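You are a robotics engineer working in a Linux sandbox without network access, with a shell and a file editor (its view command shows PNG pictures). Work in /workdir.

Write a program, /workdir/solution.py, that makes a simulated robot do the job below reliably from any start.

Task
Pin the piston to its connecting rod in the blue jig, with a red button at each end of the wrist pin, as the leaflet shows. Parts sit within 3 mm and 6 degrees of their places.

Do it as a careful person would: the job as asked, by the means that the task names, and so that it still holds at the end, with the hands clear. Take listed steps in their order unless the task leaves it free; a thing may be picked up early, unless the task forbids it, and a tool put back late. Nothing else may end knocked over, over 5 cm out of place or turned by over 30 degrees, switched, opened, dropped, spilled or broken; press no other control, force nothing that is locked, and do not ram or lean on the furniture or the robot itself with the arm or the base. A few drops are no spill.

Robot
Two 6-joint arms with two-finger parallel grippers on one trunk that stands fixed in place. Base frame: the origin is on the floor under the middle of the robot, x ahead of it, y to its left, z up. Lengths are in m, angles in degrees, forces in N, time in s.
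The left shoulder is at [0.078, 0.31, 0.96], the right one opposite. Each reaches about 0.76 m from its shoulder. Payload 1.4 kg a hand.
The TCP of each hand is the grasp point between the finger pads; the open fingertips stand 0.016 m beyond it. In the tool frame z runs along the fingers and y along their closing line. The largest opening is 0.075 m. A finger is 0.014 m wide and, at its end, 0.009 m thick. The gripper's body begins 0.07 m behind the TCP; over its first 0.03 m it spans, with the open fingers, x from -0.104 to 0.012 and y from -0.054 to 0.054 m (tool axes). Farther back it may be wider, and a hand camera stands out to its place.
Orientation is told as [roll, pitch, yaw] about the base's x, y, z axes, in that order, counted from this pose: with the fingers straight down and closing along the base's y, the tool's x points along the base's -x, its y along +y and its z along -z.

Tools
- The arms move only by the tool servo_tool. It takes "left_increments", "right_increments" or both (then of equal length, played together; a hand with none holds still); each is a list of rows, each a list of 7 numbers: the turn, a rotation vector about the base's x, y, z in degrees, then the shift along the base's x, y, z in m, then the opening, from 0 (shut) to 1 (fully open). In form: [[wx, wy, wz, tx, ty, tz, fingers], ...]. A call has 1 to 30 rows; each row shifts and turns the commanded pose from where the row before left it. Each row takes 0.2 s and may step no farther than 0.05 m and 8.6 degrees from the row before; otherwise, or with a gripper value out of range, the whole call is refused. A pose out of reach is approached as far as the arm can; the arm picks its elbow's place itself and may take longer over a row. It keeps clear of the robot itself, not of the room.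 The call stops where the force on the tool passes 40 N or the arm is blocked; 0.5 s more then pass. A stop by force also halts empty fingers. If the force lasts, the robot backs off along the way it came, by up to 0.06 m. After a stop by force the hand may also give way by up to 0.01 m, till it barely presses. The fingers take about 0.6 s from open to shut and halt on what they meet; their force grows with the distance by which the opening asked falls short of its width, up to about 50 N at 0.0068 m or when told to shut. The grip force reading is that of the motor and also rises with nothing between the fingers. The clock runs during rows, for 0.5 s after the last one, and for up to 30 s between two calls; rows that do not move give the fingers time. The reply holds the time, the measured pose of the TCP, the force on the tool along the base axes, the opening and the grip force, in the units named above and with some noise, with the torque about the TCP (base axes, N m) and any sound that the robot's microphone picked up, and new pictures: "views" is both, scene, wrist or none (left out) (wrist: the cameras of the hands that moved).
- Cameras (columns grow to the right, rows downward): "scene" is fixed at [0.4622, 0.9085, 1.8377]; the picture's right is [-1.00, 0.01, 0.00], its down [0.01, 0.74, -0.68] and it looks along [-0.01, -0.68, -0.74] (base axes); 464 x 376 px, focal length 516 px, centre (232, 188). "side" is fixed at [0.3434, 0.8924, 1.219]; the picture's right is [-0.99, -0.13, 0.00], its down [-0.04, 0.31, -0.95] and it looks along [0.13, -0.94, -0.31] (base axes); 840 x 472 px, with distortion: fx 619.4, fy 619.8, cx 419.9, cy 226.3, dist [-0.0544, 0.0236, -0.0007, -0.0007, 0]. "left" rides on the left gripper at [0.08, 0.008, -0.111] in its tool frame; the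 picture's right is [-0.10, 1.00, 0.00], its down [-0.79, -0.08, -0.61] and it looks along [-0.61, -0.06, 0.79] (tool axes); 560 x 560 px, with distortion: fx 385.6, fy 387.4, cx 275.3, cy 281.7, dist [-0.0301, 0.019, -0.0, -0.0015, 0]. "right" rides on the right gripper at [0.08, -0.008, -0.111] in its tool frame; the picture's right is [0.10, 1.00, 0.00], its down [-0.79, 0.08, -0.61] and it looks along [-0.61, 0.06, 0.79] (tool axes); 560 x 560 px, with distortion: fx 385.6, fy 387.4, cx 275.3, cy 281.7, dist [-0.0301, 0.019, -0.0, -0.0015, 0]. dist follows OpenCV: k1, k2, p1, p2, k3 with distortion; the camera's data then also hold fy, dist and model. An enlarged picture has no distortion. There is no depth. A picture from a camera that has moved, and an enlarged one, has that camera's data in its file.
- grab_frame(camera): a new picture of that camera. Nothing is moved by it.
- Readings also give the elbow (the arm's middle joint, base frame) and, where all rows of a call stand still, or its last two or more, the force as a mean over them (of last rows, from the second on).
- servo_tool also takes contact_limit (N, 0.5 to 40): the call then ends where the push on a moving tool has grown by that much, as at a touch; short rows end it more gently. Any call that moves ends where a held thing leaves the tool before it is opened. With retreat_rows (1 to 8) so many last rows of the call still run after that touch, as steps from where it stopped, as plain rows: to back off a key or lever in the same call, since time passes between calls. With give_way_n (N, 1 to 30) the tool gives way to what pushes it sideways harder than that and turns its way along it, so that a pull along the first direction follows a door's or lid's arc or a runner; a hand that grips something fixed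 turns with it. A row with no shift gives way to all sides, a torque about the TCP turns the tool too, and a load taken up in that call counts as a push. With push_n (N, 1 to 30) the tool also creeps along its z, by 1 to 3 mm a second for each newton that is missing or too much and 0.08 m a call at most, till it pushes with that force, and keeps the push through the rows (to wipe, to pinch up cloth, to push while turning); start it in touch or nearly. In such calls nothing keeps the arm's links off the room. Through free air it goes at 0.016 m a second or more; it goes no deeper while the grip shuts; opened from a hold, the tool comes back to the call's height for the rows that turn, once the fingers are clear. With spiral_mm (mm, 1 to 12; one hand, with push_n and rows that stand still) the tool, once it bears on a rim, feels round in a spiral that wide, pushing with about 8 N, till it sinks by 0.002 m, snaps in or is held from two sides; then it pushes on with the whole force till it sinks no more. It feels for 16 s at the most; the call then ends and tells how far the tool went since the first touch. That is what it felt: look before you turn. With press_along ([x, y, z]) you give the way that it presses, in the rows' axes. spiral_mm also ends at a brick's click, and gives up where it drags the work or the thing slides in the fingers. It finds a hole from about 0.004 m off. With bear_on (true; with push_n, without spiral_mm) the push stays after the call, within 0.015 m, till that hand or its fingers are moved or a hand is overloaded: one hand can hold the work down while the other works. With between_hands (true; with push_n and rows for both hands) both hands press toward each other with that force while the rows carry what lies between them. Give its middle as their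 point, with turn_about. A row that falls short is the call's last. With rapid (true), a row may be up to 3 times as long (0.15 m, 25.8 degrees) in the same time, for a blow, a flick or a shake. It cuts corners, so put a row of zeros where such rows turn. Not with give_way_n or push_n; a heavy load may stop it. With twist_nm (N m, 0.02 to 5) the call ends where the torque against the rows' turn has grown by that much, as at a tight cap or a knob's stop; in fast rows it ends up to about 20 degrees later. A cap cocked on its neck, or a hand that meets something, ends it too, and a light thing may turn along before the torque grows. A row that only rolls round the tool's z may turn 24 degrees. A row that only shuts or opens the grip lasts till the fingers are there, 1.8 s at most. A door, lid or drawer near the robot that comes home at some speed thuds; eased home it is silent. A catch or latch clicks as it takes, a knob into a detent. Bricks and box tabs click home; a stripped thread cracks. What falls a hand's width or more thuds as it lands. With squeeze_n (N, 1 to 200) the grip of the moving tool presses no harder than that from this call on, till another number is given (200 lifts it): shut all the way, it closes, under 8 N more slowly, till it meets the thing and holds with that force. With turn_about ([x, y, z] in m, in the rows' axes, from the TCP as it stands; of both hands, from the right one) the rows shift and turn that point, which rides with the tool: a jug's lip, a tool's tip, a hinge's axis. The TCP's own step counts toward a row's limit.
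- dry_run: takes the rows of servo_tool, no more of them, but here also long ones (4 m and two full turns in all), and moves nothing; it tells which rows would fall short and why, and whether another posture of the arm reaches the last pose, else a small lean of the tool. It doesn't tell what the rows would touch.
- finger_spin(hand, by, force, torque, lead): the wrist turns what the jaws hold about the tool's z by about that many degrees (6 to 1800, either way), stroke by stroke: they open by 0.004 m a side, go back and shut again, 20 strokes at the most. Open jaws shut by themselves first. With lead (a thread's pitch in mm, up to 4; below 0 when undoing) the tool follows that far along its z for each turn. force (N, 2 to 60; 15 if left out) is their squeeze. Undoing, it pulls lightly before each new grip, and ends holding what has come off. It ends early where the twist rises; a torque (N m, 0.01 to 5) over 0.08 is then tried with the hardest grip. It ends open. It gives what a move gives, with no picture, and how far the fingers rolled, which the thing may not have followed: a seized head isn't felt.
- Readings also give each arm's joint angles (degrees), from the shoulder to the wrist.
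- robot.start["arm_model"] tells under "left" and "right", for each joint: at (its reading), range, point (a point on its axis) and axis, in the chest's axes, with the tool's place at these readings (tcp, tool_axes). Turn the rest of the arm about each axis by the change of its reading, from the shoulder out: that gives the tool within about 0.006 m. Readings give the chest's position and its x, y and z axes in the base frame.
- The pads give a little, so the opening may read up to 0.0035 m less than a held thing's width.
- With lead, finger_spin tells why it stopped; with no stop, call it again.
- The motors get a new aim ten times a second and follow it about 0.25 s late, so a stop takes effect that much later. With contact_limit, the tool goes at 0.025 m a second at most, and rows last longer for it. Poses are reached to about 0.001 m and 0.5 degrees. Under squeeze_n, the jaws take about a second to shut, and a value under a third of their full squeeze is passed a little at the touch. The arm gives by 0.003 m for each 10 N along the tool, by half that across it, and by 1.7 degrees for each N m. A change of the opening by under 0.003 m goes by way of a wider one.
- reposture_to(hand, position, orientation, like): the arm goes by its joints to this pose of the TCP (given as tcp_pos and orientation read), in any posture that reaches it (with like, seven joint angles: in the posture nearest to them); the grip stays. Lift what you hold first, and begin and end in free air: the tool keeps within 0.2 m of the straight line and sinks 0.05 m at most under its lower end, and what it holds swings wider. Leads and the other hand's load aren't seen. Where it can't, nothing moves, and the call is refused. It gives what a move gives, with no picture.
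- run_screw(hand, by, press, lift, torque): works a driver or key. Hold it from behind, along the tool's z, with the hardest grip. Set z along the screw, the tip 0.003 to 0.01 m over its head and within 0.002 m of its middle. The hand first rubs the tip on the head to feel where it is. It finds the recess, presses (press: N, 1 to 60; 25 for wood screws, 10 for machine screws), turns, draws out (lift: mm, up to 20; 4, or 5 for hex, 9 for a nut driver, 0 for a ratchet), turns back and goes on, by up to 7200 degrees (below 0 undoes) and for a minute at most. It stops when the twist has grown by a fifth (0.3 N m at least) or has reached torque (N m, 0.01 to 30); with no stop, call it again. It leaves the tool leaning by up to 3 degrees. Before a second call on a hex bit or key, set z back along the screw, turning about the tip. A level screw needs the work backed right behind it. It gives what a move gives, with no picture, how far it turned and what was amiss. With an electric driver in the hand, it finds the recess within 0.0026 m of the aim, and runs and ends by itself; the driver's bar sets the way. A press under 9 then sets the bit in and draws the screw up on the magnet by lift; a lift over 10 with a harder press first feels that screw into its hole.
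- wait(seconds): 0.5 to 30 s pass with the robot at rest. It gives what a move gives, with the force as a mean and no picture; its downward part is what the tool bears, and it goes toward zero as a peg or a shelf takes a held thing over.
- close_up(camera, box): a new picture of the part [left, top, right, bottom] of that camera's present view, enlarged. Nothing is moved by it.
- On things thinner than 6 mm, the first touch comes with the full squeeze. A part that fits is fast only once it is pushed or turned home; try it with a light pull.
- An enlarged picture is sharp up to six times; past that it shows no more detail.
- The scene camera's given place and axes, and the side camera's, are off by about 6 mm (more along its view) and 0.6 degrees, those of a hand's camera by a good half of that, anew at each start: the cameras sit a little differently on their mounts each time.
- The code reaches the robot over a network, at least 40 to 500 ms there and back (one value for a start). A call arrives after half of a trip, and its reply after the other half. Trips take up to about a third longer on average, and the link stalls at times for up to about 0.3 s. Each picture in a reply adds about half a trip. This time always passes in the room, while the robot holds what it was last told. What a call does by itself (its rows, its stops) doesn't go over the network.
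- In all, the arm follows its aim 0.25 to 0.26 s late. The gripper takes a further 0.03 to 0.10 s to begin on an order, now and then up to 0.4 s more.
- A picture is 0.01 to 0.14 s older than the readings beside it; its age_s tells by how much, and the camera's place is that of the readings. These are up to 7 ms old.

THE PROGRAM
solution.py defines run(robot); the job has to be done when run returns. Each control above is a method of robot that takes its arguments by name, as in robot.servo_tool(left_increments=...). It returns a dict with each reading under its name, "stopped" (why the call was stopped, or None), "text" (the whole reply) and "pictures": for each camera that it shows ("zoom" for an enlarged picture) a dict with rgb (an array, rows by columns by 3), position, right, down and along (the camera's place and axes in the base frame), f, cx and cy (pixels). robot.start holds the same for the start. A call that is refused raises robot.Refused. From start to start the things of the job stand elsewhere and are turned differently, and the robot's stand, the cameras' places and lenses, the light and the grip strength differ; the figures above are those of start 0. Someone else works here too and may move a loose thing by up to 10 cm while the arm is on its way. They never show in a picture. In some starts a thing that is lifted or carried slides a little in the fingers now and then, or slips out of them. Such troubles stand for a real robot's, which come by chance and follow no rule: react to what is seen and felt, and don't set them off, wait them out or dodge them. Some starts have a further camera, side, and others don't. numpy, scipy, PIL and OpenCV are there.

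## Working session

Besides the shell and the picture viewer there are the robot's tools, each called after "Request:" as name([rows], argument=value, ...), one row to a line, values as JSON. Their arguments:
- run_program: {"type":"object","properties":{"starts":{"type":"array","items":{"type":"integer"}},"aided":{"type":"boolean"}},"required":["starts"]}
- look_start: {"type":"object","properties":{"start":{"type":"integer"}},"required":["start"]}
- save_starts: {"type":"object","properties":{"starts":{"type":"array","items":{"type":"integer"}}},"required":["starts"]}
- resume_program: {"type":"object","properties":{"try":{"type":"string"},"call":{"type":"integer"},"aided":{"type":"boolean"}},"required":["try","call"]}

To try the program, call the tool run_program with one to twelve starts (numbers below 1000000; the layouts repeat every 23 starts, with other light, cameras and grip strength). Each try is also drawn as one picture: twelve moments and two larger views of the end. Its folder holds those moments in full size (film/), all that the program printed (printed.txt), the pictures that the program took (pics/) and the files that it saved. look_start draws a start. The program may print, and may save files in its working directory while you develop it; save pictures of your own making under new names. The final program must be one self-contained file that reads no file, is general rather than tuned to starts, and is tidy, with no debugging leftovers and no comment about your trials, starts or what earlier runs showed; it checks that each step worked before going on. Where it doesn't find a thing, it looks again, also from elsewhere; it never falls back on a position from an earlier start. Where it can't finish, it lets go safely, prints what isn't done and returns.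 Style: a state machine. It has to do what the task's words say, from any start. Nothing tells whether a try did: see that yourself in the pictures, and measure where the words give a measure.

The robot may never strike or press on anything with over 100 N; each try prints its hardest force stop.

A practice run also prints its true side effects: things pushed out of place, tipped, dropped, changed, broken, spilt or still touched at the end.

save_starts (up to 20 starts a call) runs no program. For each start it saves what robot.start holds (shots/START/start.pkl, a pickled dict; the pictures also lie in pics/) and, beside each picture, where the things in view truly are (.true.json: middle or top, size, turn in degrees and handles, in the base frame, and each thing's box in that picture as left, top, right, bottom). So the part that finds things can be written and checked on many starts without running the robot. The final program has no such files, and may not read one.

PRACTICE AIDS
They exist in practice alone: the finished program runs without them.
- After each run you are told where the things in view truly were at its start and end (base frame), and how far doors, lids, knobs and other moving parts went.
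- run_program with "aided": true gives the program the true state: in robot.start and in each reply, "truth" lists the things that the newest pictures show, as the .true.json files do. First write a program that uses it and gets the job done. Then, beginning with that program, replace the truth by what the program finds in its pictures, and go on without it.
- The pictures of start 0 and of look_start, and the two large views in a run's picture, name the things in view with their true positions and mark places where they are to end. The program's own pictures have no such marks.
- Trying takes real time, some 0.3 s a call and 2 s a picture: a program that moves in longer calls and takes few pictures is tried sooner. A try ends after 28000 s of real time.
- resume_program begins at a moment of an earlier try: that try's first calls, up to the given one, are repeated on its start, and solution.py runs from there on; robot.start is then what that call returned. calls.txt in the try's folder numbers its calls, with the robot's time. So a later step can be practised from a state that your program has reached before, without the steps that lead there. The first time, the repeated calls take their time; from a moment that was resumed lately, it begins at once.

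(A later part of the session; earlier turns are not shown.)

```bash
cd /workdir; cat src/30_fit.py
```

```text
# ---------------------------------------------------------------- pictures

class Node:
    """A pose told in its parent's frame, and the shape that rides on it."""

    def __init__(self, value, shape=None, parent=None):
        self.value, self.shape, self.parent, self.owner = value, shape, parent, self

    @property
    def local(self):
        return self.owner.value

    def under(self, parent):
        """A node with another parent that goes on sharing this one's value."""
        twin = copy.copy(self)
        twin.parent = parent
        return twin

    @property
    def T(self):
        return self.local if self.parent is None else self.parent.T @ self.local

    @property
    def p(self):
        return self.T[:3, 3]

    def chain(self):
        return [self] + ([] if self.parent is None else self.parent.chain())

    def step(self, change):
        self.value = moved(self.value, change)

    def towards(self, value):
        return gap(self.value, value)

    def slopes(self, points, directions):
        """How far points that ride on this node go along the directions for each part of a step."""
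        axes = np.eye(3) if self.parent is None else self.parent.T[:3, :3]
        return np.hstack([directions @ axes, np.cross(points - self.p, directions) @ axes])

    def frozen(self):
        return Node(self.T, self.shape)

    def distance(self, points):
        return self.shape.distance(apply(inv(self.T), points))

    def hides(self, points, eye, skin=None):
        back = inv(self.T)
        return self.shape.hides(apply(back, points), apply(back, eye), self.shape.skin if skin is None else skin)


def ramp(x, zero, one):
    return np.clip((x - zero) / (one - zero), 0, 1)


def remembered(method):
    def recall(self, key):
        if (method, key) not in self.memory:
            self.memory[method, key] = method(self, key).astype(np.float16)
        return self.memory[method, key]
    return recall


class View:
    """An undistorted picture, the node of the camera that took it, and the arms that stood in its way."""

    def __init__(self, picture, camera, screens=(), tint=None):
        self.camera, self.screens, self.rgb = camera, list(screens), np.ascontiguousarray(picture['rgb'])
        if tint is not None:
            self.tint = tint
        self.f, self.centre = picture['f'], np.array([picture['cx'], picture['cy']]) - 0.5
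        if 'dist' in picture:
            K = np.array([[self.f, 0, self.centre[0]], [0, picture['fy'], self.centre[1]], [0, 0, 1]])
            square = K.copy()
            square[1, 1] = self.f
            self.rgb = cv2.undistort(self.rgb, K, np.array(picture['dist'], float), None, square)
        self.size = np.array(self.rgb.shape[1::-1])
        self.memory = {}

    def project(self, points):
        q = apply(inv(self.camera.T), points)
        return self.centre + self.f * q[..., :2] / np.maximum(q[..., 2:], 1e-3)

    def slopes(self, points, directions):
        """How the points' pixels move along directions of the picture as the points move."""
        C = self.camera.T
        q = apply(inv(C), points)
        depth = np.maximum(q[:, 2:], 1e-3)
        return np.c_[directions, -(directions * q[:, :2] / depth).sum(1)] * self.f / depth @ C[:3, :3].T

    def inside(self, pixels, margin=3):
        return ((pixels >= margin) & (pixels <= self.size - 1 - margin)).all(-1)

    def sees(self, points, screens=()):
        seen = self.inside(self.project(points))
        for screen in (*self.screens, *screens):
            if seen.any():
                seen[seen] = ~screen.hides(points[seen], self.camera.p)
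        return seen

    def smooth(self, scale, rows=slice(None), columns=slice(None)):
        return cv2.GaussianBlur(self.rgb[rows, columns].astype(np.float32), (0, 0), 0.6 * scale)

    def sample(self, image, pixels):
        cells = np.clip(np.rint(pixels), 0, self.size - 1).astype(int)
        return image[cells[..., 1], cells[..., 0]].astype(np.float32)

    def tint(self):
        """The camera's colour cast, read from the grey gripper at the foot of a hand's picture."""
        w, h = self.size
        patch = np.log(self.smooth(2)[-h // 7:, w // 3:2 * w // 3] + 8)
        return np.median(-np.diff(patch).reshape(-1, 2), axis=0)

    @remembered
    def colour(self, name):
        """For each pixel, how well it has the named colour."""
        a, b = np.moveaxis(-np.diff(np.log(self.smooth(2) + 8)) - self.tint, 2, 0)
        if name == 'red':
            return ramp(a - np.maximum(b, 0), 0.15, 0.35)
        if name == 'blue':
            return ramp(a + b, -0.15, -0.3)
        if name == 'grey':
            return ramp(a + b, 0.29, 0.21) * ramp(a + b, -0.3, -0.15) * ramp(abs(a), 0.22, 0.13)
        if name == 'wood':
            return ramp(np.hypot(a - 0.125, b - 0.2), 0.11, 0.07)
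        return np.ones_like(a)

    @remembered
    def edges(self, level):
        """For each of eight directions, how near each cell of level x level pixels is to an edge across it."""
        small = cv2.resize(self.smooth(max(level, 1.5)), None, fx=1 / level, fy=1 / level, interpolation=cv2.INTER_AREA)
        gx, gy = (colour_step(cv2.Sobel(small, -1, *d) / 4, 2 * small) for d in ((1, 0), (0, 1)))
        xx, xy, yy = (gx * gx).sum(2), (gx * gy).sum(2), (gy * gy).sum(2)
        power, facing = xx + yy, np.arctan2(2 * xy, xx - yy)
        strength = power / (power + (0.05 * level ** 0.5) ** 2)
        maps = []
        for k in range(8):
            m = (strength * np.maximum(np.cos(facing - k * np.pi / 4), 0) ** 1.5).astype(np.float32)
            maps.append(cv2.GaussianBlur(m, (0, 0), 0.7) - 0.8 * cv2.GaussianBlur(m, (0, 0), 5))
        return np.array(maps) / 0.5

    def evidence(self, level, pixels, normals):
        maps = self.edges(level)
        k = np.rint(np.arctan2(normals[..., 1], normals[..., 0]) * 8 / np.pi).astype(np.int32) % 8
        u, v = (np.clip((pixels[..., i] + 0.5) / level, 0, maps.shape[2 - i] - 1).astype(np.int32) for i in (0, 1))
        return maps.ravel()[(k * maps.shape[1] + v) * maps.shape[2] + u].astype(np.float32)


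def colour_step(difference, total):
    """A change of colour relative to the brightness, with a change of hue counting more than one of shade."""
    step = difference / (total + 50) * 2
    grey = step.mean(-1, keepdims=True)
    return np.concatenate([grey, 1.15 * (step - grey)], -1)


class Outline:
    """Evenly spaced points on those edges of a body that a view can see."""

    def __init__(self, view, body, screens=(), most=300):
        self.view, self.body = view, body
        S, T, eye = body.shape, body.T, view.camera.p
        chosen = S.facing(apply(inv(T), eye))
        ends = view.project(apply(T, np.stack([S.a[chosen], S.b[chosen]])))
        length = np.minimum(np.linalg.norm(ends[1] - ends[0], axis=1), 1500) + 1e-9
        total = np.cumsum(length)
        spacing = max(3, total[-1] / (6 * most))
        marks = np.arange(spacing / 2, total[-1], spacing)
        k = np.searchsorted(total, marks)
        edge, part = chosen[k], 1 - (total[k] - marks) / length[k]
        local = S.a[edge] + part[:, None] * (S.b - S.a)[edge]
        world = apply(T, local)
        keep = np.flatnonzero(view.inside(view.project(world)))
        share = len(keep) / max(len(world), 1)
        keep = keep[::1 + len(keep) // (2 * most)]
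        keep = keep[~body.hides(world[keep], eye, 0.15 * MM)]
        exposed = len(keep)
        for screen in (*view.screens, *screens):
            if screen is not body:
                keep = keep[~screen.hides(world[keep], eye)]
        self.share = share * len(keep) / max(exposed, 1)
        self.edge, self.part, self.local = edge[keep], part[keep], local[keep]
        self.pixels = view.project(world[keep])
        self.normal = unit((ends[1] - ends[0])[k[keep]])[:, ::-1] * [1, -1]
        self.grain = max(1.0, 0.4 * MM * view.f / np.linalg.norm(apply(T, S.middle) - eye))

    def __len__(self):
        return len(self.local)

    @property
    def points(self):
        return apply(self.body.T, self.local)

    def search(self, reach):
        """Find the picture's strongest edges within reach (pixels) across each point."""
        scale = 1 if reach <= 6 else 2 if reach <= 18 else 4
        n = int(np.ceil(reach / scale)) + 2
        offsets = np.arange(-n, n + 1) * float(scale)
        line = self.pixels[:, None] + offsets[:, None] * self.normal[:, None]
        along = scale * self.normal[:, None, ::-1] * [1, -1]
        low, high = np.maximum(self.pixels.min(0) - reach - 6 * scale, 0).astype(int), (self.pixels.max(0) + reach + 7 * scale).astype(int)
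        patch = self.view.smooth(scale, slice(low[1], high[1]), slice(low[0], high[0]))
        colour = sum(cv2.remap(patch, (line - low + k * along).astype(np.float32), None, cv2.INTER_LINEAR,
                               borderMode=cv2.BORDER_REPLICATE) for k in (-1.5, 0, 1.5)) / 3
        g = np.linalg.norm(colour_step(colour[:, 2:] - colour[:, :-2], colour[:, 2:] + colour[:, :-2]), axis=2)
        left, mid, right = g[:, :-2], g[:, 1:-1], g[:, 2:]
        peak = np.where((mid > left) & (mid >= right) & (mid > 0.025), mid, 0)
        best = np.argsort(-peak, 1)[:, :5]
        shift = 0.5 * (left - right) / np.minimum(left - 2 * mid + right, -1e-9)
        strength = np.take_along_axis(peak, best, 1)
        self.found = np.take_along_axis(offsets[2:-2] + scale * np.clip(shift, -0.5, 0.5), best, 1)
        self.strength = strength ** 2 / (strength ** 2 + 0.07 ** 2) * np.sqrt(strength / (strength[:, :1] + 1e-9))

    def misfit(self, width):
        """Each point's distance from the edge found for it, and its weight."""
        miss = self.found - ((self.view.project(self.points) - self.pixels) * self.normal).sum(1)[:, None]
        odds = self.strength * np.exp(-0.5 * (miss / width) ** 2)
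        total = odds.sum(1)
        return (odds * miss).sum(1) / (total + 1e-9), total / (total + 0.15)

    def agreement(self):
        """The share of the points that lie on an edge of the picture."""
        return float(self.misfit(0.9 * self.grain)[1].mean())


def agreement(outlines, doubt=0.0):
    shares = np.array([o.share for o in outlines])
    return float(shares @ [o.agreement() for o in outlines] / (shares.sum() + doubt)) if outlines else 0.0


# ---------------------------------------------------------------- what is known

class Belief:
    """A set of nodes with their joint covariance, corrected by laying shapes on the edges of pictures."""

    def __init__(self):
        self.nodes, self.P = [], np.zeros((0, 0))
        self.random = np.random.default_rng(0)

    def rows(self, node):
        i = self.nodes.index(node)
        return slice(6 * i, 6 * i + 6)

    def reset(self, node, cov):
        if node not in self.nodes:
            self.nodes.append(node)
            self.P = np.pad(self.P, (0, 6))
        self.loosen(node, cov, keep=0)

    def loosen(self, node, cov, keep=1.0):
        rows = self.rows(node)
        self.P[rows] *= keep
        self.P[:, rows] *= keep
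        self.P[rows, rows] += cov

    def drop(self, node):
        if node in self.nodes:
            self.P = np.delete(np.delete(self.P, self.rows(node), 0), self.rows(node), 1)
            self.nodes.remove(node)

    def save(self):
        return [node.value for node in self.nodes], self.P.copy()

    def extended(self, saved):
        """A saved state together with the nodes that have been added since."""
        values, P = self.save()
        P[:len(saved[1]), :len(saved[1])] = saved[1]
        return saved[0] + values[len(saved[0]):], P

    def restore(self, saved):
        self.P = saved[1].copy()
        for node, value in zip(self.nodes, saved[0]):
            node.value = value

    def slopes(self, body, observer, points, directions):
        """How far points of a body go along the directions, as seen from the observer, with each unknown."""
        J = np.zeros((len(points), len(self.P)))
        for sign, start in ((1, body), (-1, observer)):
            for node in start.chain():
                if node.owner in self.nodes:
                    J[:, self.rows(node.owner)] += sign * node.slopes(points, directions)
        return J

    def pixel_slopes(self, outline, directions):
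        points = outline.points
        return self.slopes(outline.body, outline.view.camera, points, outline.view.slopes(points, directions))

    def shift(self, change):
        for node, step in zip(self.nodes, change.reshape(-1, 6)):
            node.step(step)

    def seed(self, outlines):
        """Try many states within the uncertainty and go to the one whose outlines meet most edges."""
        root = np.linalg.cholesky(self.P)
        thin = [slice(None, None, 1 + len(o) // 90) for o in outlines]
        moves = [np.stack([self.pixel_slopes(o, np.tile(d, (len(o), 1)))[t] @ root for d in np.eye(2)], 1)
                 for o, t in zip(outlines, thin)]
        stacked = np.concatenate(moves).reshape(-1, len(root))
        _, sizes, modes = np.linalg.svd(stacked, full_matrices=False)
        sizes, modes = sizes[:8] / np.sqrt(len(stacked) / 2), modes[:8]
        if sizes[0] < 1.5 * min(o.grain for o in outlines):
            return
        guesses, width = np.zeros((1, len(modes))), np.full(len(modes), 1.2)
        for count in (4000, 2000, 1000):
            level = int(np.clip(np.ceil((width * sizes).max() / 5), 2, 6))
            trials = guesses[self.random.integers(len(guesses), size=count)] + self.random.normal(0, width, (count, len(modes)))
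            score = -0.003 * (trials ** 2).sum(1)
            for o, t, move in zip(outlines, thin, moves):
                pixels = o.pixels[t] + np.einsum('kn,pcn->kpc', trials, move @ modes.T, optimize=True)
                score += o.view.evidence(level, pixels, o.normal[t]).mean(1) / len(outlines)
            guesses, width = trials[np.argsort(-score)[:12]], np.minimum(0.5 * width, 0.8 * level / sizes)
        self.shift(root @ modes.T @ guesses[0])

    def align(self, body, observer, T):
        """Go to the likeliest state in which the observer has the body at T."""
        corners = np.repeat(0.1 * np.eye(3), 3, 0)
        for _ in range(4):
            J = self.slopes(body, observer, apply(body.T, corners), np.tile(np.eye(3), (3, 1)))
            miss = (apply(observer.T @ T, corners[::3]) - apply(body.T, corners[::3])).ravel()
            self.shift(self.P @ J.T @ np.linalg.solve(J @ self.P @ J.T + (0.5 * MM) ** 2 * np.eye(9), miss))

    def fit(self, views, bodies, screens=(), reaches=(9, 5, 3), prior=None):
        """Correct the state till the bodies' edges lie on those of the views; returns their outlines.

        With prior, a saved state, the present one is only the place to start from."""
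        def outlines(most):
            return [o for o in (Outline(view, body, screens, most) for view in views for body in bodies) if len(o) >= 8]

        means, P = prior or self.save()
        H = info = np.linalg.inv(P)
        seen = [] if prior else outlines(150)
        if seen:
            self.seed(seen)
        for reach in reaches:
            seen = outlines(300 if reach == reaches[-1] else 150)
            for o in seen:
                o.search(reach * o.grain)
            slopes = [self.pixel_slopes(o, o.normal) for o in seen]
            for width in np.maximum(reach * np.array([0.45, 0.35, 0.27, 0.2]), 0.8):
                H, g = info.copy(), info @ np.concatenate([n.towards(m) for n, m in zip(self.nodes, means)])
                for o, J in zip(seen, slopes):
                    miss, weight = o.misfit(width * o.grain)
                    weight = weight / (o.grain ** 2 * (0.3 + 0.5 * width ** 2) * max(1, len(o) / 60))
                    H += J.T @ (J * weight[:, None])
                    g += J.T @ (weight * miss)
                self.shift(np.linalg.solve(H, g))
        self.P = np.linalg.inv(H)
        self.P = (self.P + self.P.T) / 2
        return seen
```

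```bash
cd /workdir; cat src/35_find.py src/40_kin.py src/45_arm.py
```

```text
# ---------------------------------------------------------------- finding things

class Kind:
    """A sort of thing: how it looks, how it can rest on a level surface, and the turns that leave it unchanged."""

    def __init__(self, name, shape, colour, probes, rests, pitch, twins=(np.eye(3),), levels=(), weight=0.0, balance=0.0):
        self.name, self.shape, self.colour, self.pitch = name, shape, colour, pitch * MM
        self.levels, self.weight, self.balance = levels, weight, balance * MM * X
        self.probes = np.array(probes, float) * MM
        self.rests = np.array([turn(Z, yaw) @ R for R, yaws in rests for yaw in yaws])
        self.heights = np.array([self.height(R) for R in self.rests])
        self.twins = np.array([pose(R=R) for R in twins])
        self.template = functools.cache(self.template)

    def height(self, R):
        return -(self.shape.corners @ R[2]).min()

    def template(self, key, count=56):
        """Points on the edges that show from the direction key, and the edges' directions."""
        S, sight = self.shape, unit(np.array(key, float))
        camera = Node(pose(S.middle + 0.4 * sight, swing(Z, -sight)))
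        blank = {'rgb': np.empty((1200, 1200, 0)), 'f': 800, 'cx': 600, 'cy': 600}
        outline = Outline(View(blank, camera), Node(pose(), S), most=3 * count)
        chosen, room = [], np.full(len(outline), np.inf)
        for _ in range(count):
            chosen.append(np.argmax(np.minimum(room, 999) * np.where(S.drawn[outline.edge], 0.7, 1)))
            room = np.minimum(room, np.linalg.norm(outline.pixels - outline.pixels[chosen[-1]], axis=1))
        return outline.local[chosen], unit(S.b - S.a)[outline.edge[chosen]]


def match_tile(view, kind, cells):
    """How well each way of resting on each of some neighbouring cells fits the view's edges and colours."""
    middle, lift = cells.mean(0), kind.heights[:, None, None] * Z
    sight = unit(view.camera.p - middle - lift[:, 0] - kind.rests @ kind.shape.middle)
    keys = np.rint(5 * np.einsum('kij,ki->kj', kind.rests, sight)).astype(int)
    points, tangents = np.array([kind.template(tuple(key)) for key in keys]).swapaxes(0, 1) @ kind.rests.swapaxes(1, 2)
    pixels = view.project(middle + lift + points)
    normals = (view.project(middle + lift + points + MM * tangents) - pixels)[..., ::-1] * [1, -1]
    probes = view.project(middle + lift + kind.probes @ kind.rests.swapaxes(1, 2))
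    anchor = middle + kind.heights.mean() * Z
    centre, places = view.project(anchor), view.project(cells - middle + anchor)
    depth = (cells - middle + anchor - view.camera.p) @ view.camera.T[:3, 2]
    level = int(np.clip(np.rint(0.65 * kind.pitch * view.f / depth.mean()), 2, 8))

    def carried(template):
        scale = (depth.mean() / depth).astype(np.float32)[:, None, None, None]
        return places.astype(np.float32)[:, None, None] + scale * (template - centre).astype(np.float32)

    return view.evidence(level, carried(pixels), normals).mean(2) + 0.4 * view.sample(view.colour(kind.colour), carried(probes)).mean(2)


def halo(view, kind, centres):
    """How much of its own colour would surround a thing at each of these places."""
    around = ring(circle(1.3 * kind.shape.radius, 12), 0) @ view.camera.T[:3, :3].T
    return view.sample(view.colour(kind.colour), view.project(centres[:, None] + around)).mean(1)


def candidates(views, kind, cells, screens, count):
    """The best resting poses on the cells (points on the surfaces that things may lie on)."""
    core = cells + kind.heights.mean() * Z
    seen = np.array([view.sees(core, screens) for view in views])
    tones = np.array([view.sample(view.colour(kind.colour), view.project(core)) for view in views])
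    likely = (seen * tones).sum(0) > 0.3 * np.maximum(seen.sum(0), 1)
    if kind.colour == 'red':
        halos = np.array([halo(view, kind, core[likely]) for view in views])
        likely[likely] = (seen[:, likely] * halos).sum(0) < 0.25 * seen[:, likely].sum(0)
    cells, seen = cells[likely], seen[:, likely]
    tiles = np.unique(np.floor(cells[:, :2] / 0.06), axis=0, return_inverse=True)[1].ravel()
    score, rest = np.zeros(len(cells)), np.zeros(len(cells), int)
    for tile in range(tiles.max(initial=-1) + 1):
        inside = np.flatnonzero(tiles == tile)
        total, weight = np.zeros((len(inside), len(kind.rests))), np.full(len(inside), 0.6)
        for i in np.argsort(-seen[:, inside].mean(1) + 0.5 * np.array([np.linalg.norm(v.camera.p - cells[inside[0]]) for v in views]))[:4]:
            shown = seen[i, inside]
            if shown.any():
                total[shown] += match_tile(views[i], kind, cells[inside[shown]])
                weight += shown
        score[inside], rest[inside] = total.max(1) / weight, total.argmax(1)
    poses = []
    while len(poses) < count and score.max(initial=0) > 0:
        i = score.argmax()
        poses.append(pose(cells[i] + kind.heights[rest[i]] * Z, kind.rests[rest[i]]))
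        score[np.linalg.norm(cells - cells[i], axis=1) < 1.9 * kind.pitch] = 0
    return poses


def hue(views, body, kind, screens):
    """The share of the body's probe points that show its colour."""
    points = apply(body.T, kind.probes)
    values = np.concatenate([view.sample(view.colour(kind.colour), view.project(points[view.sees(points, screens)])) for view in views])
    return float(values.mean()) if len(values) else 0.0


def find(views, kind, cells, screens=(), doubt=spread([4, 4, 3], 6), count=5):
    """Poses of a thing of this kind with their quality, the best first. The cameras are taken as right."""
    found = []
    for T in candidates(views, kind, cells, screens, count):
        body, belief = Node(T, kind.shape), Belief()
        belief.reset(body, doubt)
        near = sorted(views, key=lambda v: np.linalg.norm(v.camera.p - body.p) - v.sees(apply(T, kind.probes), screens).mean())[:4]
        outlines = belief.fit(near, [body], screens)
        found.append((agreement(outlines, 0.2) * min(1, 0.5 + hue(near, body, kind, screens)), body.T))
    return sorted(found, key=lambda f: -f[0])


def lattice(low, high, pitch, z):
    axes = [np.arange(a, b + pitch / 2, pitch) for a, b in zip(low, high)]
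    return np.stack(np.meshgrid(*axes, [z], indexing='ij'), -1).reshape(-1, 3)


def yaws(period, step):
    return np.arange(0, period, step)


FLAT, FLIP = np.eye(3), turn(X, 180)
ROUND = [turn(Z, spin) @ R for R in (FLAT, FLIP) for spin in yaws(360, 15)]
JIG = Kind('jig', jig_shape(), 'blue', [(x, y, 12) for x in (10, 45, 80) for y in (-45, 45)] + [(x, y, 50) for x in (130, 205) for y in (-30, 30)],
           [(FLAT, yaws(360, 5))], 10, levels=(12.2, 51.4))
CRADLE = Kind('cradle', cradle_shape(), 'grey', [(x, y, 8) for x in (-36, 20) for y in (-48, 0, 48)], [(FLAT, yaws(360, 6))], 6, levels=(9,))
STRIP = Kind('strip', strip_shape(), 'grey', [(x, y, 8) for x in (-52, -20, 20, 52) for y in (-11, 11)], [(FLAT, yaws(180, 5))], 5, levels=(7.6,))
PISTON = Kind('piston', piston_shape(), 'grey', [(x, *yz) for x in (-30, 5) for yz in circle(35, 4)],
              [(turn(X, roll), yaws(360, 12)) for roll in yaws(180, 18)] + [(turn(Y, tilt), yaws(180, 12)) for tilt in (-90, 90)],
              8, [FLAT, FLIP], weight=3.5, balance=-16)
ROD = Kind('rod', rod_shape(), 'grey', [(x, 0, 7) for x in (22, 45, 70, 95, 110)] + [(145, y, 12) for y in (-36, 36)],
           [(FLAT, yaws(360, 4))], 6, [FLAT, FLIP], weight=5, balance=105)
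PIN = Kind('pin', plug_shape(11.7, 31.5, 1.5, 7.5), 'any', [(0, 0, 0)], [(FLAT, [0]), (turn(Y, 90), yaws(180, 10))], 4, ROUND, weight=1.2)
BUTTON = Kind('button', plug_shape(11.6, 9, 1.2, 2.5), 'red', [(*xy, 0) for xy in circle(7, 4)],
              [(FLAT, [0]), (turn(Y, 90), yaws(180, 15)), (turn(Y, 27), yaws(360, 30))], 3, ROUND, weight=0.15)


# ---------------------------------------------------------------- kinematics

class Chain:
    """The six live joints of an arm: a turret, three parallel hinges and two crossed wrist axes."""

    def __init__(self, start, side):
        model = start['arm_model'][side]
        limits = np.radians(model['range'])
        self.live = np.flatnonzero(limits[:, 1] > limits[:, 0])
        self.limits = limits[self.live]
        chest = pose(start['chest position'], np.array(start['chest axes']).T)
        self.points = apply(chest, np.array(model['point'])[self.live])
        self.axes = unit(np.array(model['axis'])[self.live] @ chest[:3, :3].T)
        self.tool = chest @ pose(model['tcp'], square_up(np.array(model['tool_axes']).T))
        self.tool, self.points, self.axes = self.forward(-np.radians(model['at'])[self.live])
        self.axes = np.round(self.axes)
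        self.points[1:, 1] = self.points[0, 1]
        self.points[4:] = self.points[5]
        self.wrist = apply(inv(self.tool), self.points[5])

    def forward(self, q):
        """The tool's pose and each joint's point and axis."""
        T, points, axes = np.eye(4), [], []
        for point, axis, a in zip(self.points, self.axes, q):
            points.append(apply(T, point))
            axes.append(T[:3, :3] @ axis)
            R = cv2.Rodrigues(axis * a)[0]
            T = T @ pose(point - R @ point, R)
        return T @ self.tool, np.array(points), np.array(axes)

    def inverse(self, T):
        """Joint angles for one or many poses, and how far they stay from the joints' limits (degrees)."""
        wrist = T[..., :3, :3] @ self.wrist + T[..., :3, 3]
        out = wrist - self.points[0]
        yaw = np.arctan2(out[..., 1], out[..., 0])
        back = Rotation.from_rotvec(-np.multiply.outer(yaw.ravel(), Z)).as_matrix().reshape(*yaw.shape, 3, 3)
        R, roll = back @ T[..., :3, :3] @ self.tool[:3, :3].T, self.axes[5]
        sign = np.cross(roll, self.axes[4])[2]
        v, u = sign * R @ roll, sign * roll @ R
        pitch = np.arctan2(-v[..., 0], -v[..., 2]) % (2 * np.pi)
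        flat = (self.points - self.points[0]) @ [1j, 0, 1]
        upper, fore, hand = np.diff(flat[1:5])
        span = out[..., 2] + 1j * np.hypot(out[..., 0], out[..., 1]) - hand * np.exp(1j * pitch) - flat[1]
        bend = np.arccos(np.clip((abs(span) ** 2 - abs(upper) ** 2 - abs(fore) ** 2) / abs(2 * upper * fore), -1, 1))
        elbow = bend + np.angle(upper / fore)
        shoulder = np.angle(span / (upper + fore * np.exp(1j * elbow)))
        q = np.stack([yaw * self.axes[0, 2], shoulder, elbow, pitch - shoulder - elbow, np.arccos(np.clip(sign * v @ roll, -1, 1)),
                      np.arctan2(-u @ np.cross(roll, Z), u[..., 2])], -1)
        room = np.minimum(q - self.limits[:, 0], self.limits[:, 1] - q).min(-1)
        return q, np.degrees(np.minimum(np.minimum(room, bend - 0.2), np.pi / 2 - abs(q[..., 4] - np.pi / 2) - 0.25))


class Joints(Node):
    """The tool's pose by the joint readings q and their unknown offsets."""

    def __init__(self, arm, parent):
        super().__init__(np.zeros(6), None, parent)
        self.q, self.forward = np.zeros(6), functools.lru_cache(maxsize=32)(arm.forward)

    @property
    def state(self):
        return self.forward(tuple(self.q + self.owner.value))

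    @property
    def local(self):
        return self.state[0]

    def step(self, change):
        self.value = self.value + change

    def towards(self, value):
        return value - self.value

    def slopes(self, points, directions):
        base = self.parent.T
        places, axes = apply(base, self.state[1]), self.state[2] @ base[:3, :3].T
        return np.cross(points, directions) @ axes.T - directions @ np.cross(axes, places).T


# ---------------------------------------------------------------- an arm

PLAY = np.radians([0.2, 0.65, 0.55, 0.55, 0.42, 0.3])  # how far the aim has to lead a joint to overcome its friction
STIFFNESS = np.array([80, 80, 80, 10, 10, 10.0])  # N m per radian
SLACK = spread(1.3, 0.2)
FULL_OPENING = 75.0


def tool(p, course, lean):
    """A hand's pose: fingers down, then leaned (below 0: pointing ahead) and turned to a course."""
    return pose(p, turn(Z, course) @ turn(Y, lean) @ np.diag([-1.0, 1, -1]))


def camera_pose(picture):
    return pose(picture['position'], square_up(np.c_[picture['right'], picture['down'], picture['along']]))


def string(a, b, radius, count):
    return np.c_[np.linspace(a, b, count), np.full(count, radius)]


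@functools.lru_cache(maxsize=32)
def hand_balls(width):
    """Points and balls on the gripper, its camera and the wrist, in the tool frame."""
    h, balls = width / 2, []
    for z in (15, 9, 3, -4, -11.4, -20, -28, -37, -45, -53, -61):
        x0, x1, inner, outer = (np.interp(-z, -FINGER[:, 0], FINGER[:, k]) for k in range(1, 5))
        balls += [(x, g * (h + y), z + (z == 15), 0) for g in (1, -1) for y in (inner, max(outer, 9))
                  for x in np.linspace(min(x0, -7), x1, 2 + int((x1 - x0) / 18))]
    balls += [(x, y, -62, 7) for x in np.linspace(-92, 4, 7) for y in np.linspace(-h - 16, h + 16, 5)]
    balls += [(x, y, -85, 16) for x in np.linspace(-90, -2, 5) for y in (-40, 0, 40)]
    return np.vstack([balls, string((20, 0, -118), (70, 0, -118), 7, 5), string((88, -8, -118), (88, 8, -118), 15, 2),
                      string((-44, 0, -120), (-44, 0, -185), 34, 3)]) * MM


class Arm:
    """One arm: where its hand truly is, and how to move it despite its soft, sticky joints."""

    def __init__(self, robot, belief, side):
        self.robot, self.belief, self.side, self.chain = robot, belief, side, Chain(robot.start, side)
        self.base = Node(pose())
        self.joints = Joints(self.chain, self.base)
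        self.hand = Node(pose(), None, self.joints)
        attitude = Rotation.from_euler('xyz', robot.start[side + '_orientation'], degrees=True).as_matrix()
        reading = pose(robot.start[side + '_tcp_pos'], attitude @ tool((0, 0, 0), 0, 0)[:3, :3])
        self.camera = Node(inv(reading) @ camera_pose(robot.start['pictures'][side]), None, self.hand)
        belief.reset(self.base, spread(2.5, 0.2))
        belief.reset(self.joints, np.diag(np.radians([0.7, 1.2, 1.8, 2, 1.8, 2]) ** 2))
        belief.reset(self.hand, SLACK)
        belief.reset(self.camera, spread(3, 0.45))
        self.read(robot.start)
        self.aim, self.wanted, self.bias, self.opening = self.q, self.q, np.zeros(6), FULL_OPENING
        self.held, self.bearing, self.tint = None, False, None

    @property
    def q(self):
        return self.joints.q

    def read(self, reply):
        q = np.radians(reply[self.side + '_joint angles'])[self.chain.live]
        keep = np.exp(-abs(q - self.q).sum() / 0.5)
        self.joints.q, self.width = q, reply[self.side + '_width'] / MM
        self.hand.shape = hand_shape(round(2 * self.width) / 2)
        self.hand.value = moved(pose(), keep * gap(pose(), self.hand.value))
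        self.belief.loosen(self.hand, (1 - keep ** 2) * SLACK + spread(0.25, 0.04), keep)

    def solve(self, T):
        """The joint readings that put the hand at T, and their margin (degrees)."""
        q, margin = self.chain.inverse(inv(self.base.T) @ T @ inv(self.hand.value))
        return q - self.joints.value, margin

    def pose_at(self, q):
        return self.base.T @ self.chain.forward(q + self.joints.value)[0] @ self.hand.value

    def link_balls(self, q):
        points = apply(self.base.T, self.chain.forward(q + self.joints.value)[1])
        return np.vstack([string(points[0], points[1], 0.06, 2), string(points[1], points[2], 0.05, 5),
                          string(points[2], points[3], 0.045, 6), string(points[3], points[4], 0.042, 3)])

    def balls(self, q, width=None):
        balls = hand_balls(round(self.width if width is None else width))
        return np.vstack([np.c_[apply(self.pose_at(q), balls[:, :3]), balls[:, 3]], self.link_balls(q)])

    def give(self, q, force, point):
        """How far the aim has to lead the joints to exert a force at a point of the tool frame."""
        T, points, axes = self.chain.forward(q + self.joints.value)
        return np.cross(axes, apply(T, point) - points) @ force / STIFFNESS

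    def lead(self, q):
        """The lead at which the joints would rest at q without friction."""
        if not self.bearing:
            return self.bias
        return self.bias + self.give(q, self.held.kind.weight * Z, apply(self.held.value, self.held.kind.balance))

    def drive(self, aims, opening=None):
        self.opening = self.opening if opening is None else opening
        poses = [self.chain.forward(q)[0] for q in (self.aim, *aims)]
        steps = [gap(a, b) for a, b in zip(poses, poses[1:])]
        rows = [[*np.degrees(s[3:]).tolist(), *s[:3].tolist(), float(self.opening / FULL_OPENING)] for s in steps]
        for first in range(0, len(rows), 30):
            reply = self.robot.servo_tool(**{self.side + '_increments': rows[first:first + 30]}, give_way_n=30)
            self.read(reply)
            if reply['stopped']:
                self.aim = self.q + self.lead(self.q)
                raise Setback(f"the {self.side} arm was stopped: {reply['stopped']}")
        self.aim = aims[-1]

    def learn(self, before, gain):
        """Read the aim's bias from the joints that have just been dragged."""
        motion = self.q - before
        error = self.aim - self.q - np.sign(motion) * PLAY - self.lead(self.q)
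        self.bias = self.bias + gain * np.where(abs(motion) > np.radians(0.15), error, 0)

    def follow(self, stations, pace=30.0, opening=None):
        """Go smoothly through joint positions, at up to pace mm a row."""
        stations = np.array([self.q, *stations])
        weights = np.array([0.55, 0.55, 0.55, 0.4, 0.35, 0.33])
        marks = np.r_[0, np.cumsum(np.linalg.norm(np.diff(stations, axis=0) * weights, axis=1) + 1e-9)]
        part = np.linspace(0, 1, 4 + int(1.5 * marks[-1] / (pace * MM)))
        path = np.stack([np.interp(marks[-1] * part ** 2 * (3 - 2 * part), marks, joint) for joint in stations.T], 1)
        way, aims = np.clip((self.aim - self.q - self.lead(self.q)) / PLAY, -1, 1), []
        for last, q in zip(path, path[1:]):
            way = np.clip(way + (q - last) / np.radians(0.1), -1, 1)
            aims.append(q + self.lead(q) + way * PLAY)
        self.drive(aims, opening)
        self.learn(self.q - np.where(abs(stations[-1] - stations[-2]) > np.radians(1), way, 0), 0.8)
        self.wanted = stations[-1]

    def nudge(self, T, touching=False):
        """A short, exact move of the hand towards T."""
        q, margin = self.solve(T)
        if margin < 0:
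            raise Setback(f'the {self.side} arm cannot reach its aim')
        before, change = self.q, (q - self.wanted + q - self.q) / 2
        self.wanted, active = q, abs(change) > np.radians(0.07)
        end = np.where(active, before + change + self.lead(q) + np.sign(change) * PLAY, self.aim)
        count = max(3, int(np.ceil(np.linalg.norm(T[:3, 3] - self.hand.p) / 0.005)))
        self.drive(np.linspace(self.aim, end, count + 1)[1:])
        if not touching:
            self.learn(before, 0.5)
            self.bias = self.bias + np.where(active & (self.q == before), np.sign(change) * np.radians(0.08), 0)

    def press(self, force, point=(0, 0, 0), rows=3, opening=None):
        """Exert a force from where the hand stands; with none, let the arm come to rest."""
        end = self.q + self.lead(self.q) + self.give(self.q, np.asarray(force, float), point)
        self.drive(np.linspace(self.aim, end, rows + 1)[1:], opening)
        self.wanted = self.q

    def set_fingers(self, width):
        self.press((0, 0, 0), rows=7, opening=width)
```

```bash
cd /workdir; cat src/50_world.py; cat dev/v.py; cat dev/u10.py
```

```text
# ---------------------------------------------------------------- the workplace

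TABLE = 0.73
REGION = np.array([(0.2, -0.55), (0.8, 0.6)])  # the part of the table that the arms can touch
CELL = 0.01
SURVEYS = [[(0.36, 0.18, 1.02, -25, -28), (0.47, 0.29, 0.98, -85, -22), (0.34, 0.07, 0.99, 35, -22), (0.28, 0.26, 1.02, 0, -12)],
           [(0.40, 0.10, 1.00, -15, -20), (0.42, 0.38, 1.00, -50, -15), (0.44, 0.14, 0.98, 60, -25), (0.27, 0.10, 0.97, -20, -10)]]
REST = (0.22, 0.42, 1.02, 0, -5)  # these are the left hand's; the right hand's are their mirror images


def stance(arm, x, y, z, course, lean):
    g = 1 if arm.side == 'left' else -1
    return tool((x, g * y, z), g * course, lean)


def level(T, z=TABLE):
    return pose([*T[:2, 3], z], turn(Z, heading(T[:3, 0])))


class Thing(Node):
    def __init__(self, kind, T):
        super().__init__(T, kind.shape)
        self.kind, self.fitted = kind, False


class Ground:
    """Where the table is bare, and how far each place is from things that are not known by name."""

    def __init__(self, views, things):
        self.size = np.rint((REGION[1] - REGION[0]) / CELL).astype(int) + 1
        cells = lattice(*REGION, CELL, TABLE)
        seen = np.array([view.sees(cells, things) for view in views])
        self.bare = (seen & self.wood(views, cells)).any(0).reshape(self.size)
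        self.bare = ndimage.binary_opening(self.bare, np.ones((2, 2)))
        covered = self.footprints(things)
        self.bare |= covered
        on_table = self.footprint(cells[ndimage.binary_opening(self.bare, iterations=2).ravel()])
        solid = seen.any(0).reshape(self.size) & ~self.bare & ~ndimage.binary_dilation(covered) & np.maximum.accumulate(on_table, 0)
        solid = ndimage.binary_opening(solid, np.ones((2, 2)))
        self.open = on_table & np.maximum.accumulate(self.bare[::-1], 0)[::-1]
        depth, layers = ndimage.distance_transform_edt(solid), []
        for k in range(32):
            points = cells[solid.ravel()] + k * CELL * Z
            solid[solid] = ~(np.array([view.sees(points) for view in views]) & self.wood(views, points)).any(0)
            layers.append(solid & (k < 10 + 1.5 * depth))
        self.room = (ndimage.distance_transform_edt(~np.stack(layers, 2)) - 0.5) * CELL

    @staticmethod
    def wood(views, points):
        return np.array([view.sample(view.colour('wood'), view.project(points)) > 0.5 for view in views])

    def index(self, points):
        return np.moveaxis((points - [*REGION[0], TABLE]) / CELL, -1, 0)

    def footprint(self, points):
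        mask = np.zeros(self.size, np.uint8)
        return cv2.fillConvexPoly(mask, cv2.convexHull(np.rint(self.index(points)[1::-1].T).astype(np.int32)), 1) > 0

    def footprints(self, things):
        return np.any([self.footprint(apply(t.T, t.shape.corners)) for t in things], 0)

    def read(self, grid, points):
        return ndimage.map_coordinates(grid.astype(float), self.index(points)[:grid.ndim], order=1, mode='nearest')

    def distance(self, points):
        return self.read(self.room, points)


class World:
    """The arms and the things on the table, kept up to date with the hands' cameras."""

    def __init__(self, robot):
        self.robot, self.belief = robot, Belief()
        self.arms = [Arm(robot, self.belief, side) for side in ('left', 'right')]
        self.things, self.ground = [], None

    def other(self, arm):
        return self.arms[arm is self.arms[0]]

    def all(self, kind):
        return [thing for thing in self.things if thing.kind is kind]

    @property
    def jig(self):
        return self.all(JIG)[0]

    def add(self, kind, T):
        thing = Thing(kind, T)
        self.things.append(thing)
        self.set_down(thing, T)
        return thing

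    def set_down(self, thing, T, doubt=spread([8, 8, 3], 5)):
        thing.parent, thing.value = None, level(T) if thing.kind.levels else T
        self.belief.reset(thing, spread([30, 30, 0.2], [0.05, 0.05, 10]) if thing.kind.levels else doubt)

    def forget(self, thing):
        self.things.remove(thing)
        self.belief.drop(thing)

    def picture(self, arm, focus=None, radius=0.085):
        """A view from the arm's camera, enlarged about a point if one is given."""
        other = self.other(arm)
        screens = [arm.hand, other.hand, Node(pose(), Balls(other.balls(other.q)[-26:] + [0, 0, 0, 0.004]))]
        if focus is None:
            return View(self.robot.grab_frame(camera=arm.side)['pictures'][arm.side], arm.camera, screens, arm.tint)
        lens = self.robot.start['pictures'][arm.side]
        q, size = apply(inv(arm.camera.T), focus), np.array(lens['rgb'].shape[1::-1])
        half = np.clip(lens['f'] * radius / q[2], size.min() / 10, size.min() / 2)
        centre = np.clip([lens['cx'], lens['cy']] + lens['f'] * q[:2] / q[2], half, size - half)
        box = np.rint([*(centre - half), *(centre + half)]).astype(int).tolist()
        return View(self.robot.close_up(camera=arm.side, box=box)['pictures']['zoom'], arm.camera, screens, arm.tint)

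    def cells(self, kind, others, low=REGION[0], high=REGION[1]):
        """The places between low and high where a thing of this kind could lie."""
        table = lattice(np.maximum(low, REGION[0]), np.minimum(high, REGION[1]), kind.pitch, TABLE)
        cells = [table]
        for stand in others if not kind.levels else ():
            near = table[np.linalg.norm(table - apply(stand.T, stand.shape.middle), axis=1) < stand.shape.radius]
            cells += [near[stand.distance(near + (z - 1) * MM * Z) < 0] + z * MM * Z for z in stand.kind.levels]
        cells = np.vstack(cells)
        for thing in others:
            core = cells + kind.heights.mean() * Z
            near = np.flatnonzero(np.linalg.norm(core - apply(thing.T, thing.shape.middle), axis=1) < thing.shape.radius)
            cells = np.delete(cells, near[thing.distance(core[near]) < (-0.007 if thing.kind.levels else 0.004)], 0)
        around = cells[:, None] + ring(circle(min(kind.shape.radius, 0.06) + 0.012, 10), 0)
        return cells[(self.ground.read(self.ground.bare, around).mean(1) > 0.45) & (self.ground.read(self.ground.open, cells) > 0.5)]

    # ------------------------------------------------------------ the survey

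    def snapshot(self, arm):
        """A view that stays valid when the arm has moved on."""
        view = self.picture(arm)
        hand = Node(arm.hand.value, arm.hand.shape, arm.joints.under(arm.base))
        self.belief.reset(hand, SLACK)
        view.camera, view.screens = arm.camera.under(hand), [hand] + [screen.frozen() for screen in view.screens[1:]]
        if arm.tint is None:
            arm.tint = view.tint
            self.belief.fit([view], [hand])
        return view

    def sight_jig(self, views):
        """Find the jig in single views, as the cameras' places are only roughly known at first."""
        belief, cells = self.belief, lattice(*REGION, JIG.pitch, TABLE)
        sights = [(quality, inv(view.camera.T) @ T, view) for view in views
                  for quality, T in find([view], JIG, cells, doubt=spread([10, 10, 15], 3), count=2)[:1]]
        sights.sort(key=lambda sight: -sight[0])
        if not sights or sights[0][0] < 0.45:
            raise Setback('the jig was not seen')
        jig = self.add(JIG, sights[0][2].camera.T @ sights[0][1])
        prior = belief.save()
        for quality, T, view in sights:
            before, tries = belief.save(), []
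            for aligned in (False, True):
                if aligned:
                    belief.align(jig, view.camera, T)
                tries.append((agreement(belief.fit([view], [jig], prior=before if aligned else None), 0.05), belief.save()))
                belief.restore(before)
                if tries[0][0] > max(quality, 0.6):
                    break
            belief.restore(max(tries + [(0.6, before)], key=lambda t: t[0])[1])
        belief.fit(views, [jig], prior=prior)
        return prior

    def take_stock(self, views):
        """Find the things that are missing from the list in the views of a survey."""
        belief = self.belief
        if self.things:
            prior = belief.save()
            for view in views:
                self.correct([view])
            belief.P = prior[1]
            for thing in self.correct(views, prior):
                if not thing.fitted and thing.kind is not JIG:
                    self.forget(thing)
            prior = None
        else:
            prior = self.sight_jig(views)
        for kinds in ((PISTON, CRADLE, STRIP, ROD), (BUTTON, BUTTON, PIN)):
            self.ground = Ground(views, self.things)
            for kind in kinds:
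                if len(self.all(kind)) < kinds.count(kind):
                    found = find(views, kind, self.cells(kind, self.things), self.things)
                    if found and found[0][0] > 0.47:
                        self.add(kind, found[0][1])
            belief.fit(views, self.things, self.things, prior=prior and belief.extended(prior))
            prior = None
        self.ground = Ground(views, self.things)
        for view in views:
            belief.drop(view.screens[0])

    # ------------------------------------------------------------ keeping track

    def correct(self, views, prior=None):
        """Fit all things to the views; returns those that are plainly not where they were thought to be."""
        belief, bodies, astray = self.belief, list(self.things), []
        before = belief.save()
        while True:
            outlines = belief.fit(views, bodies, self.things, prior=prior)
            for body in bodies:
                own = [o for o in outlines if o.body is body]
                body.shown, body.quality = sum(o.share for o in own), agreement(own)
            worst = min((b for b in bodies if b.shown > 0.25), key=lambda b: b.quality, default=None)
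            if worst is None or worst.quality > 0.42:
                return astray
            belief.restore(before)
            bodies.remove(worst)
            astray.append(worst)

    def retrace(self, thing, views):
        """Look for a thing that has moved, first close by and then farther off."""
        belief, before = self.belief, self.belief.save()
        belief.loosen(thing, spread(4, 7))
        outlines = belief.fit(views, [thing], self.things)
        if agreement(outlines, 0.05) > 0.55 and hue(views, thing, thing.kind, ()) > 0.5:
            return True
        belief.restore(before)
        if thing.parent is not None or thing.fitted:
            return False
        others = [t for t in self.things if t is not thing]
        found = find(views, thing.kind, self.cells(thing.kind, others, thing.p[:2] - 0.13, thing.p[:2] + 0.13), others)
        if not found or found[0][0] < 0.52:
            return False
        self.set_down(thing, found[0][1])
        belief.fit(views, [thing], self.things)
        return True

    def look(self, *views):
        """Bring the state up to date; returns the things that were not found."""
        return [thing for thing in self.correct(views) if thing.kind is not JIG and not self.retrace(thing, views)]
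import pickle, glob, json, sys, time, os
from PIL import Image
for _f in sorted(glob.glob('/workdir/src/[0-9]*.py')):
    exec(compile(open(_f).read(), _f, 'exec'))
np.set_printoptions(precision=3, suppress=True, linewidth=170)
U6=np.array([1e3,1e3,1e3,57.3,57.3,57.3])
def campose(pic):
    return pose(pic['position'],square_up(np.c_[pic['right'],pic['down'],pic['along']]))
def draw(view, bodies, screens=(), k=1.0, col=(0,255,0), crop=None, im=None):
    if im is None: im=cv2.resize(view.rgb,None,fx=k,fy=k,interpolation=cv2.INTER_CUBIC)
    for b in bodies:
        o=Outline(view,b,screens,1500)
        for u in (o.pixels+0.5)*k-0.5: im[int(round(u[1])),int(round(u[0]))]=col
    return im
def sheet(ims, cols, out='/workdir/pics/a.png', size=None):
    if size: ims=[cv2.resize(i,None,fx=size/max(i.shape),fy=size/max(i.shape),interpolation=cv2.INTER_AREA) for i in ims]
    w=max(i.shape[1] for i in ims); h=max(i.shape[0] for i in ims)
    W=np.zeros((h*((len(ims)+cols-1)//cols),w*cols,3),np.uint8)
    for n,i in enumerate(ims): W[h*(n//cols):h*(n//cols)+i.shape[0],w*(n%cols):w*(n%cols)+i.shape[1]]=i
    Image.fromarray(W).save(out)
def grid(view, k=1.6, step=50):
    im=cv2.resize(view.rgb,None,fx=k,fy=k,interpolation=cv2.INTER_CUBIC)
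    for u in range(0,view.size[0],step):
        for v in range(0,view.size[1],step): cv2.drawMarker(im,(int(u*k),int(v*k)),(255,255,0),0,5)
        cv2.putText(im,str(u),(int(u*k),12),0,0.4,(255,255,0))
    for v in range(0,view.size[1],step): cv2.putText(im,str(v),(0,int(v*k)),0,0.4,(255,255,0))
    return im
def ortho(view, T, x0,x1,y0,y1,z,res=0.25):
    xs,ys=np.meshgrid(np.arange(x0,x1,res),np.arange(y1,y0,-res))
    im=view.sample(view.rgb,view.project(apply(T,np.stack([xs,ys,0*xs+z],-1)*MM))).copy()
    for x in range(int(np.ceil(x0/10))*10,int(x1),10):
        for y in range(int(np.ceil(y0/10))*10,int(y1),10): cv2.drawMarker(im,(int((x-x0)/res),int((y1-y)/res)),(255,255,0),0,3)
        if x%20==0: cv2.putText(im,str(x),(int((x-x0)/res),10),0,0.35,(255,255,0))
    for y in range(int(np.ceil(y0/20))*20,int(y1),20): cv2.putText(im,str(y),(0,int((y1-y)/res)),0,0.35,(255,255,0))
    return im
def load(run):
    return pickle.load(open(glob.glob(f'/workdir/runs/{run}/log.pkl')[0],'rb'))
exec(open('/workdir/dev/v.py').read())
class Fake:
    def __init__(s,st): s.start=st
    def grab_frame(s,camera): return s.rep
def world(n):
    st,shots,LL,RL=load(f'01[45]_start{n}'); R=Fake(st); W=World(R); views=[]
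    for cam,qL,qR,rL,rR,rep in shots[-8:]:
        W.arms[0].read(rL); W.arms[1].read(rR); R.rep=rep; views.append(W.snapshot(W.arms[cam=='right']))
    W.take_stock(views); truth={(t['name'],tuple(t['centre'])):t for s in shots for t in s[-1]['truth']}
    return W,views,list(truth.values())
if __name__=='__main__':
  for n in (list(range(92,104))[int(sys.argv[1])::2] if len(sys.argv[1])==1 else map(int,sys.argv[1:])):
    t=time.time(); W,views,truth=world(n); line=f'{n} {time.time()-t:.0f}s'; es=[]
    for b in W.things:
        os_=[o for o in (Outline(v,b,W.things) for v in views) if len(o)>8]
        for o in os_: o.search(3)
        c=apply(b.T,[{PISTON:-0.0085,ROD:0.0835}.get(b.kind,0),0,0]); ts=[np.array(x['centre']) for x in truth if x['name'].endswith(b.kind.name)]
        line+=f' | {b.kind.name[:3]} {agreement(os_):.2f}'+(' %.0f,%.0f,%.0f'%tuple(min((c-x for x in ts),key=np.linalg.norm)*1e3) if ts else '')
    print(line,flush=True)
    G=W.ground; m=np.dstack([np.clip((G.room<0).sum(2)*20,0,255),G.bare*110,G.footprints(W.things)*255]).astype(np.uint8)[::-1,::-1]
    sheet([draw(v,W.things,W.things)[::-1,::-1][170:] for v in views]+[cv2.resize(m,None,fx=4.8,fy=4.8,interpolation=0)],3,f'/workdir/pics/det_{n}.png')
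    pickle.dump(([(b.kind.name,b.T) for b in W.things],G.__dict__),open(f'/workdir/dev/world_{n}.pkl','wb'))
```

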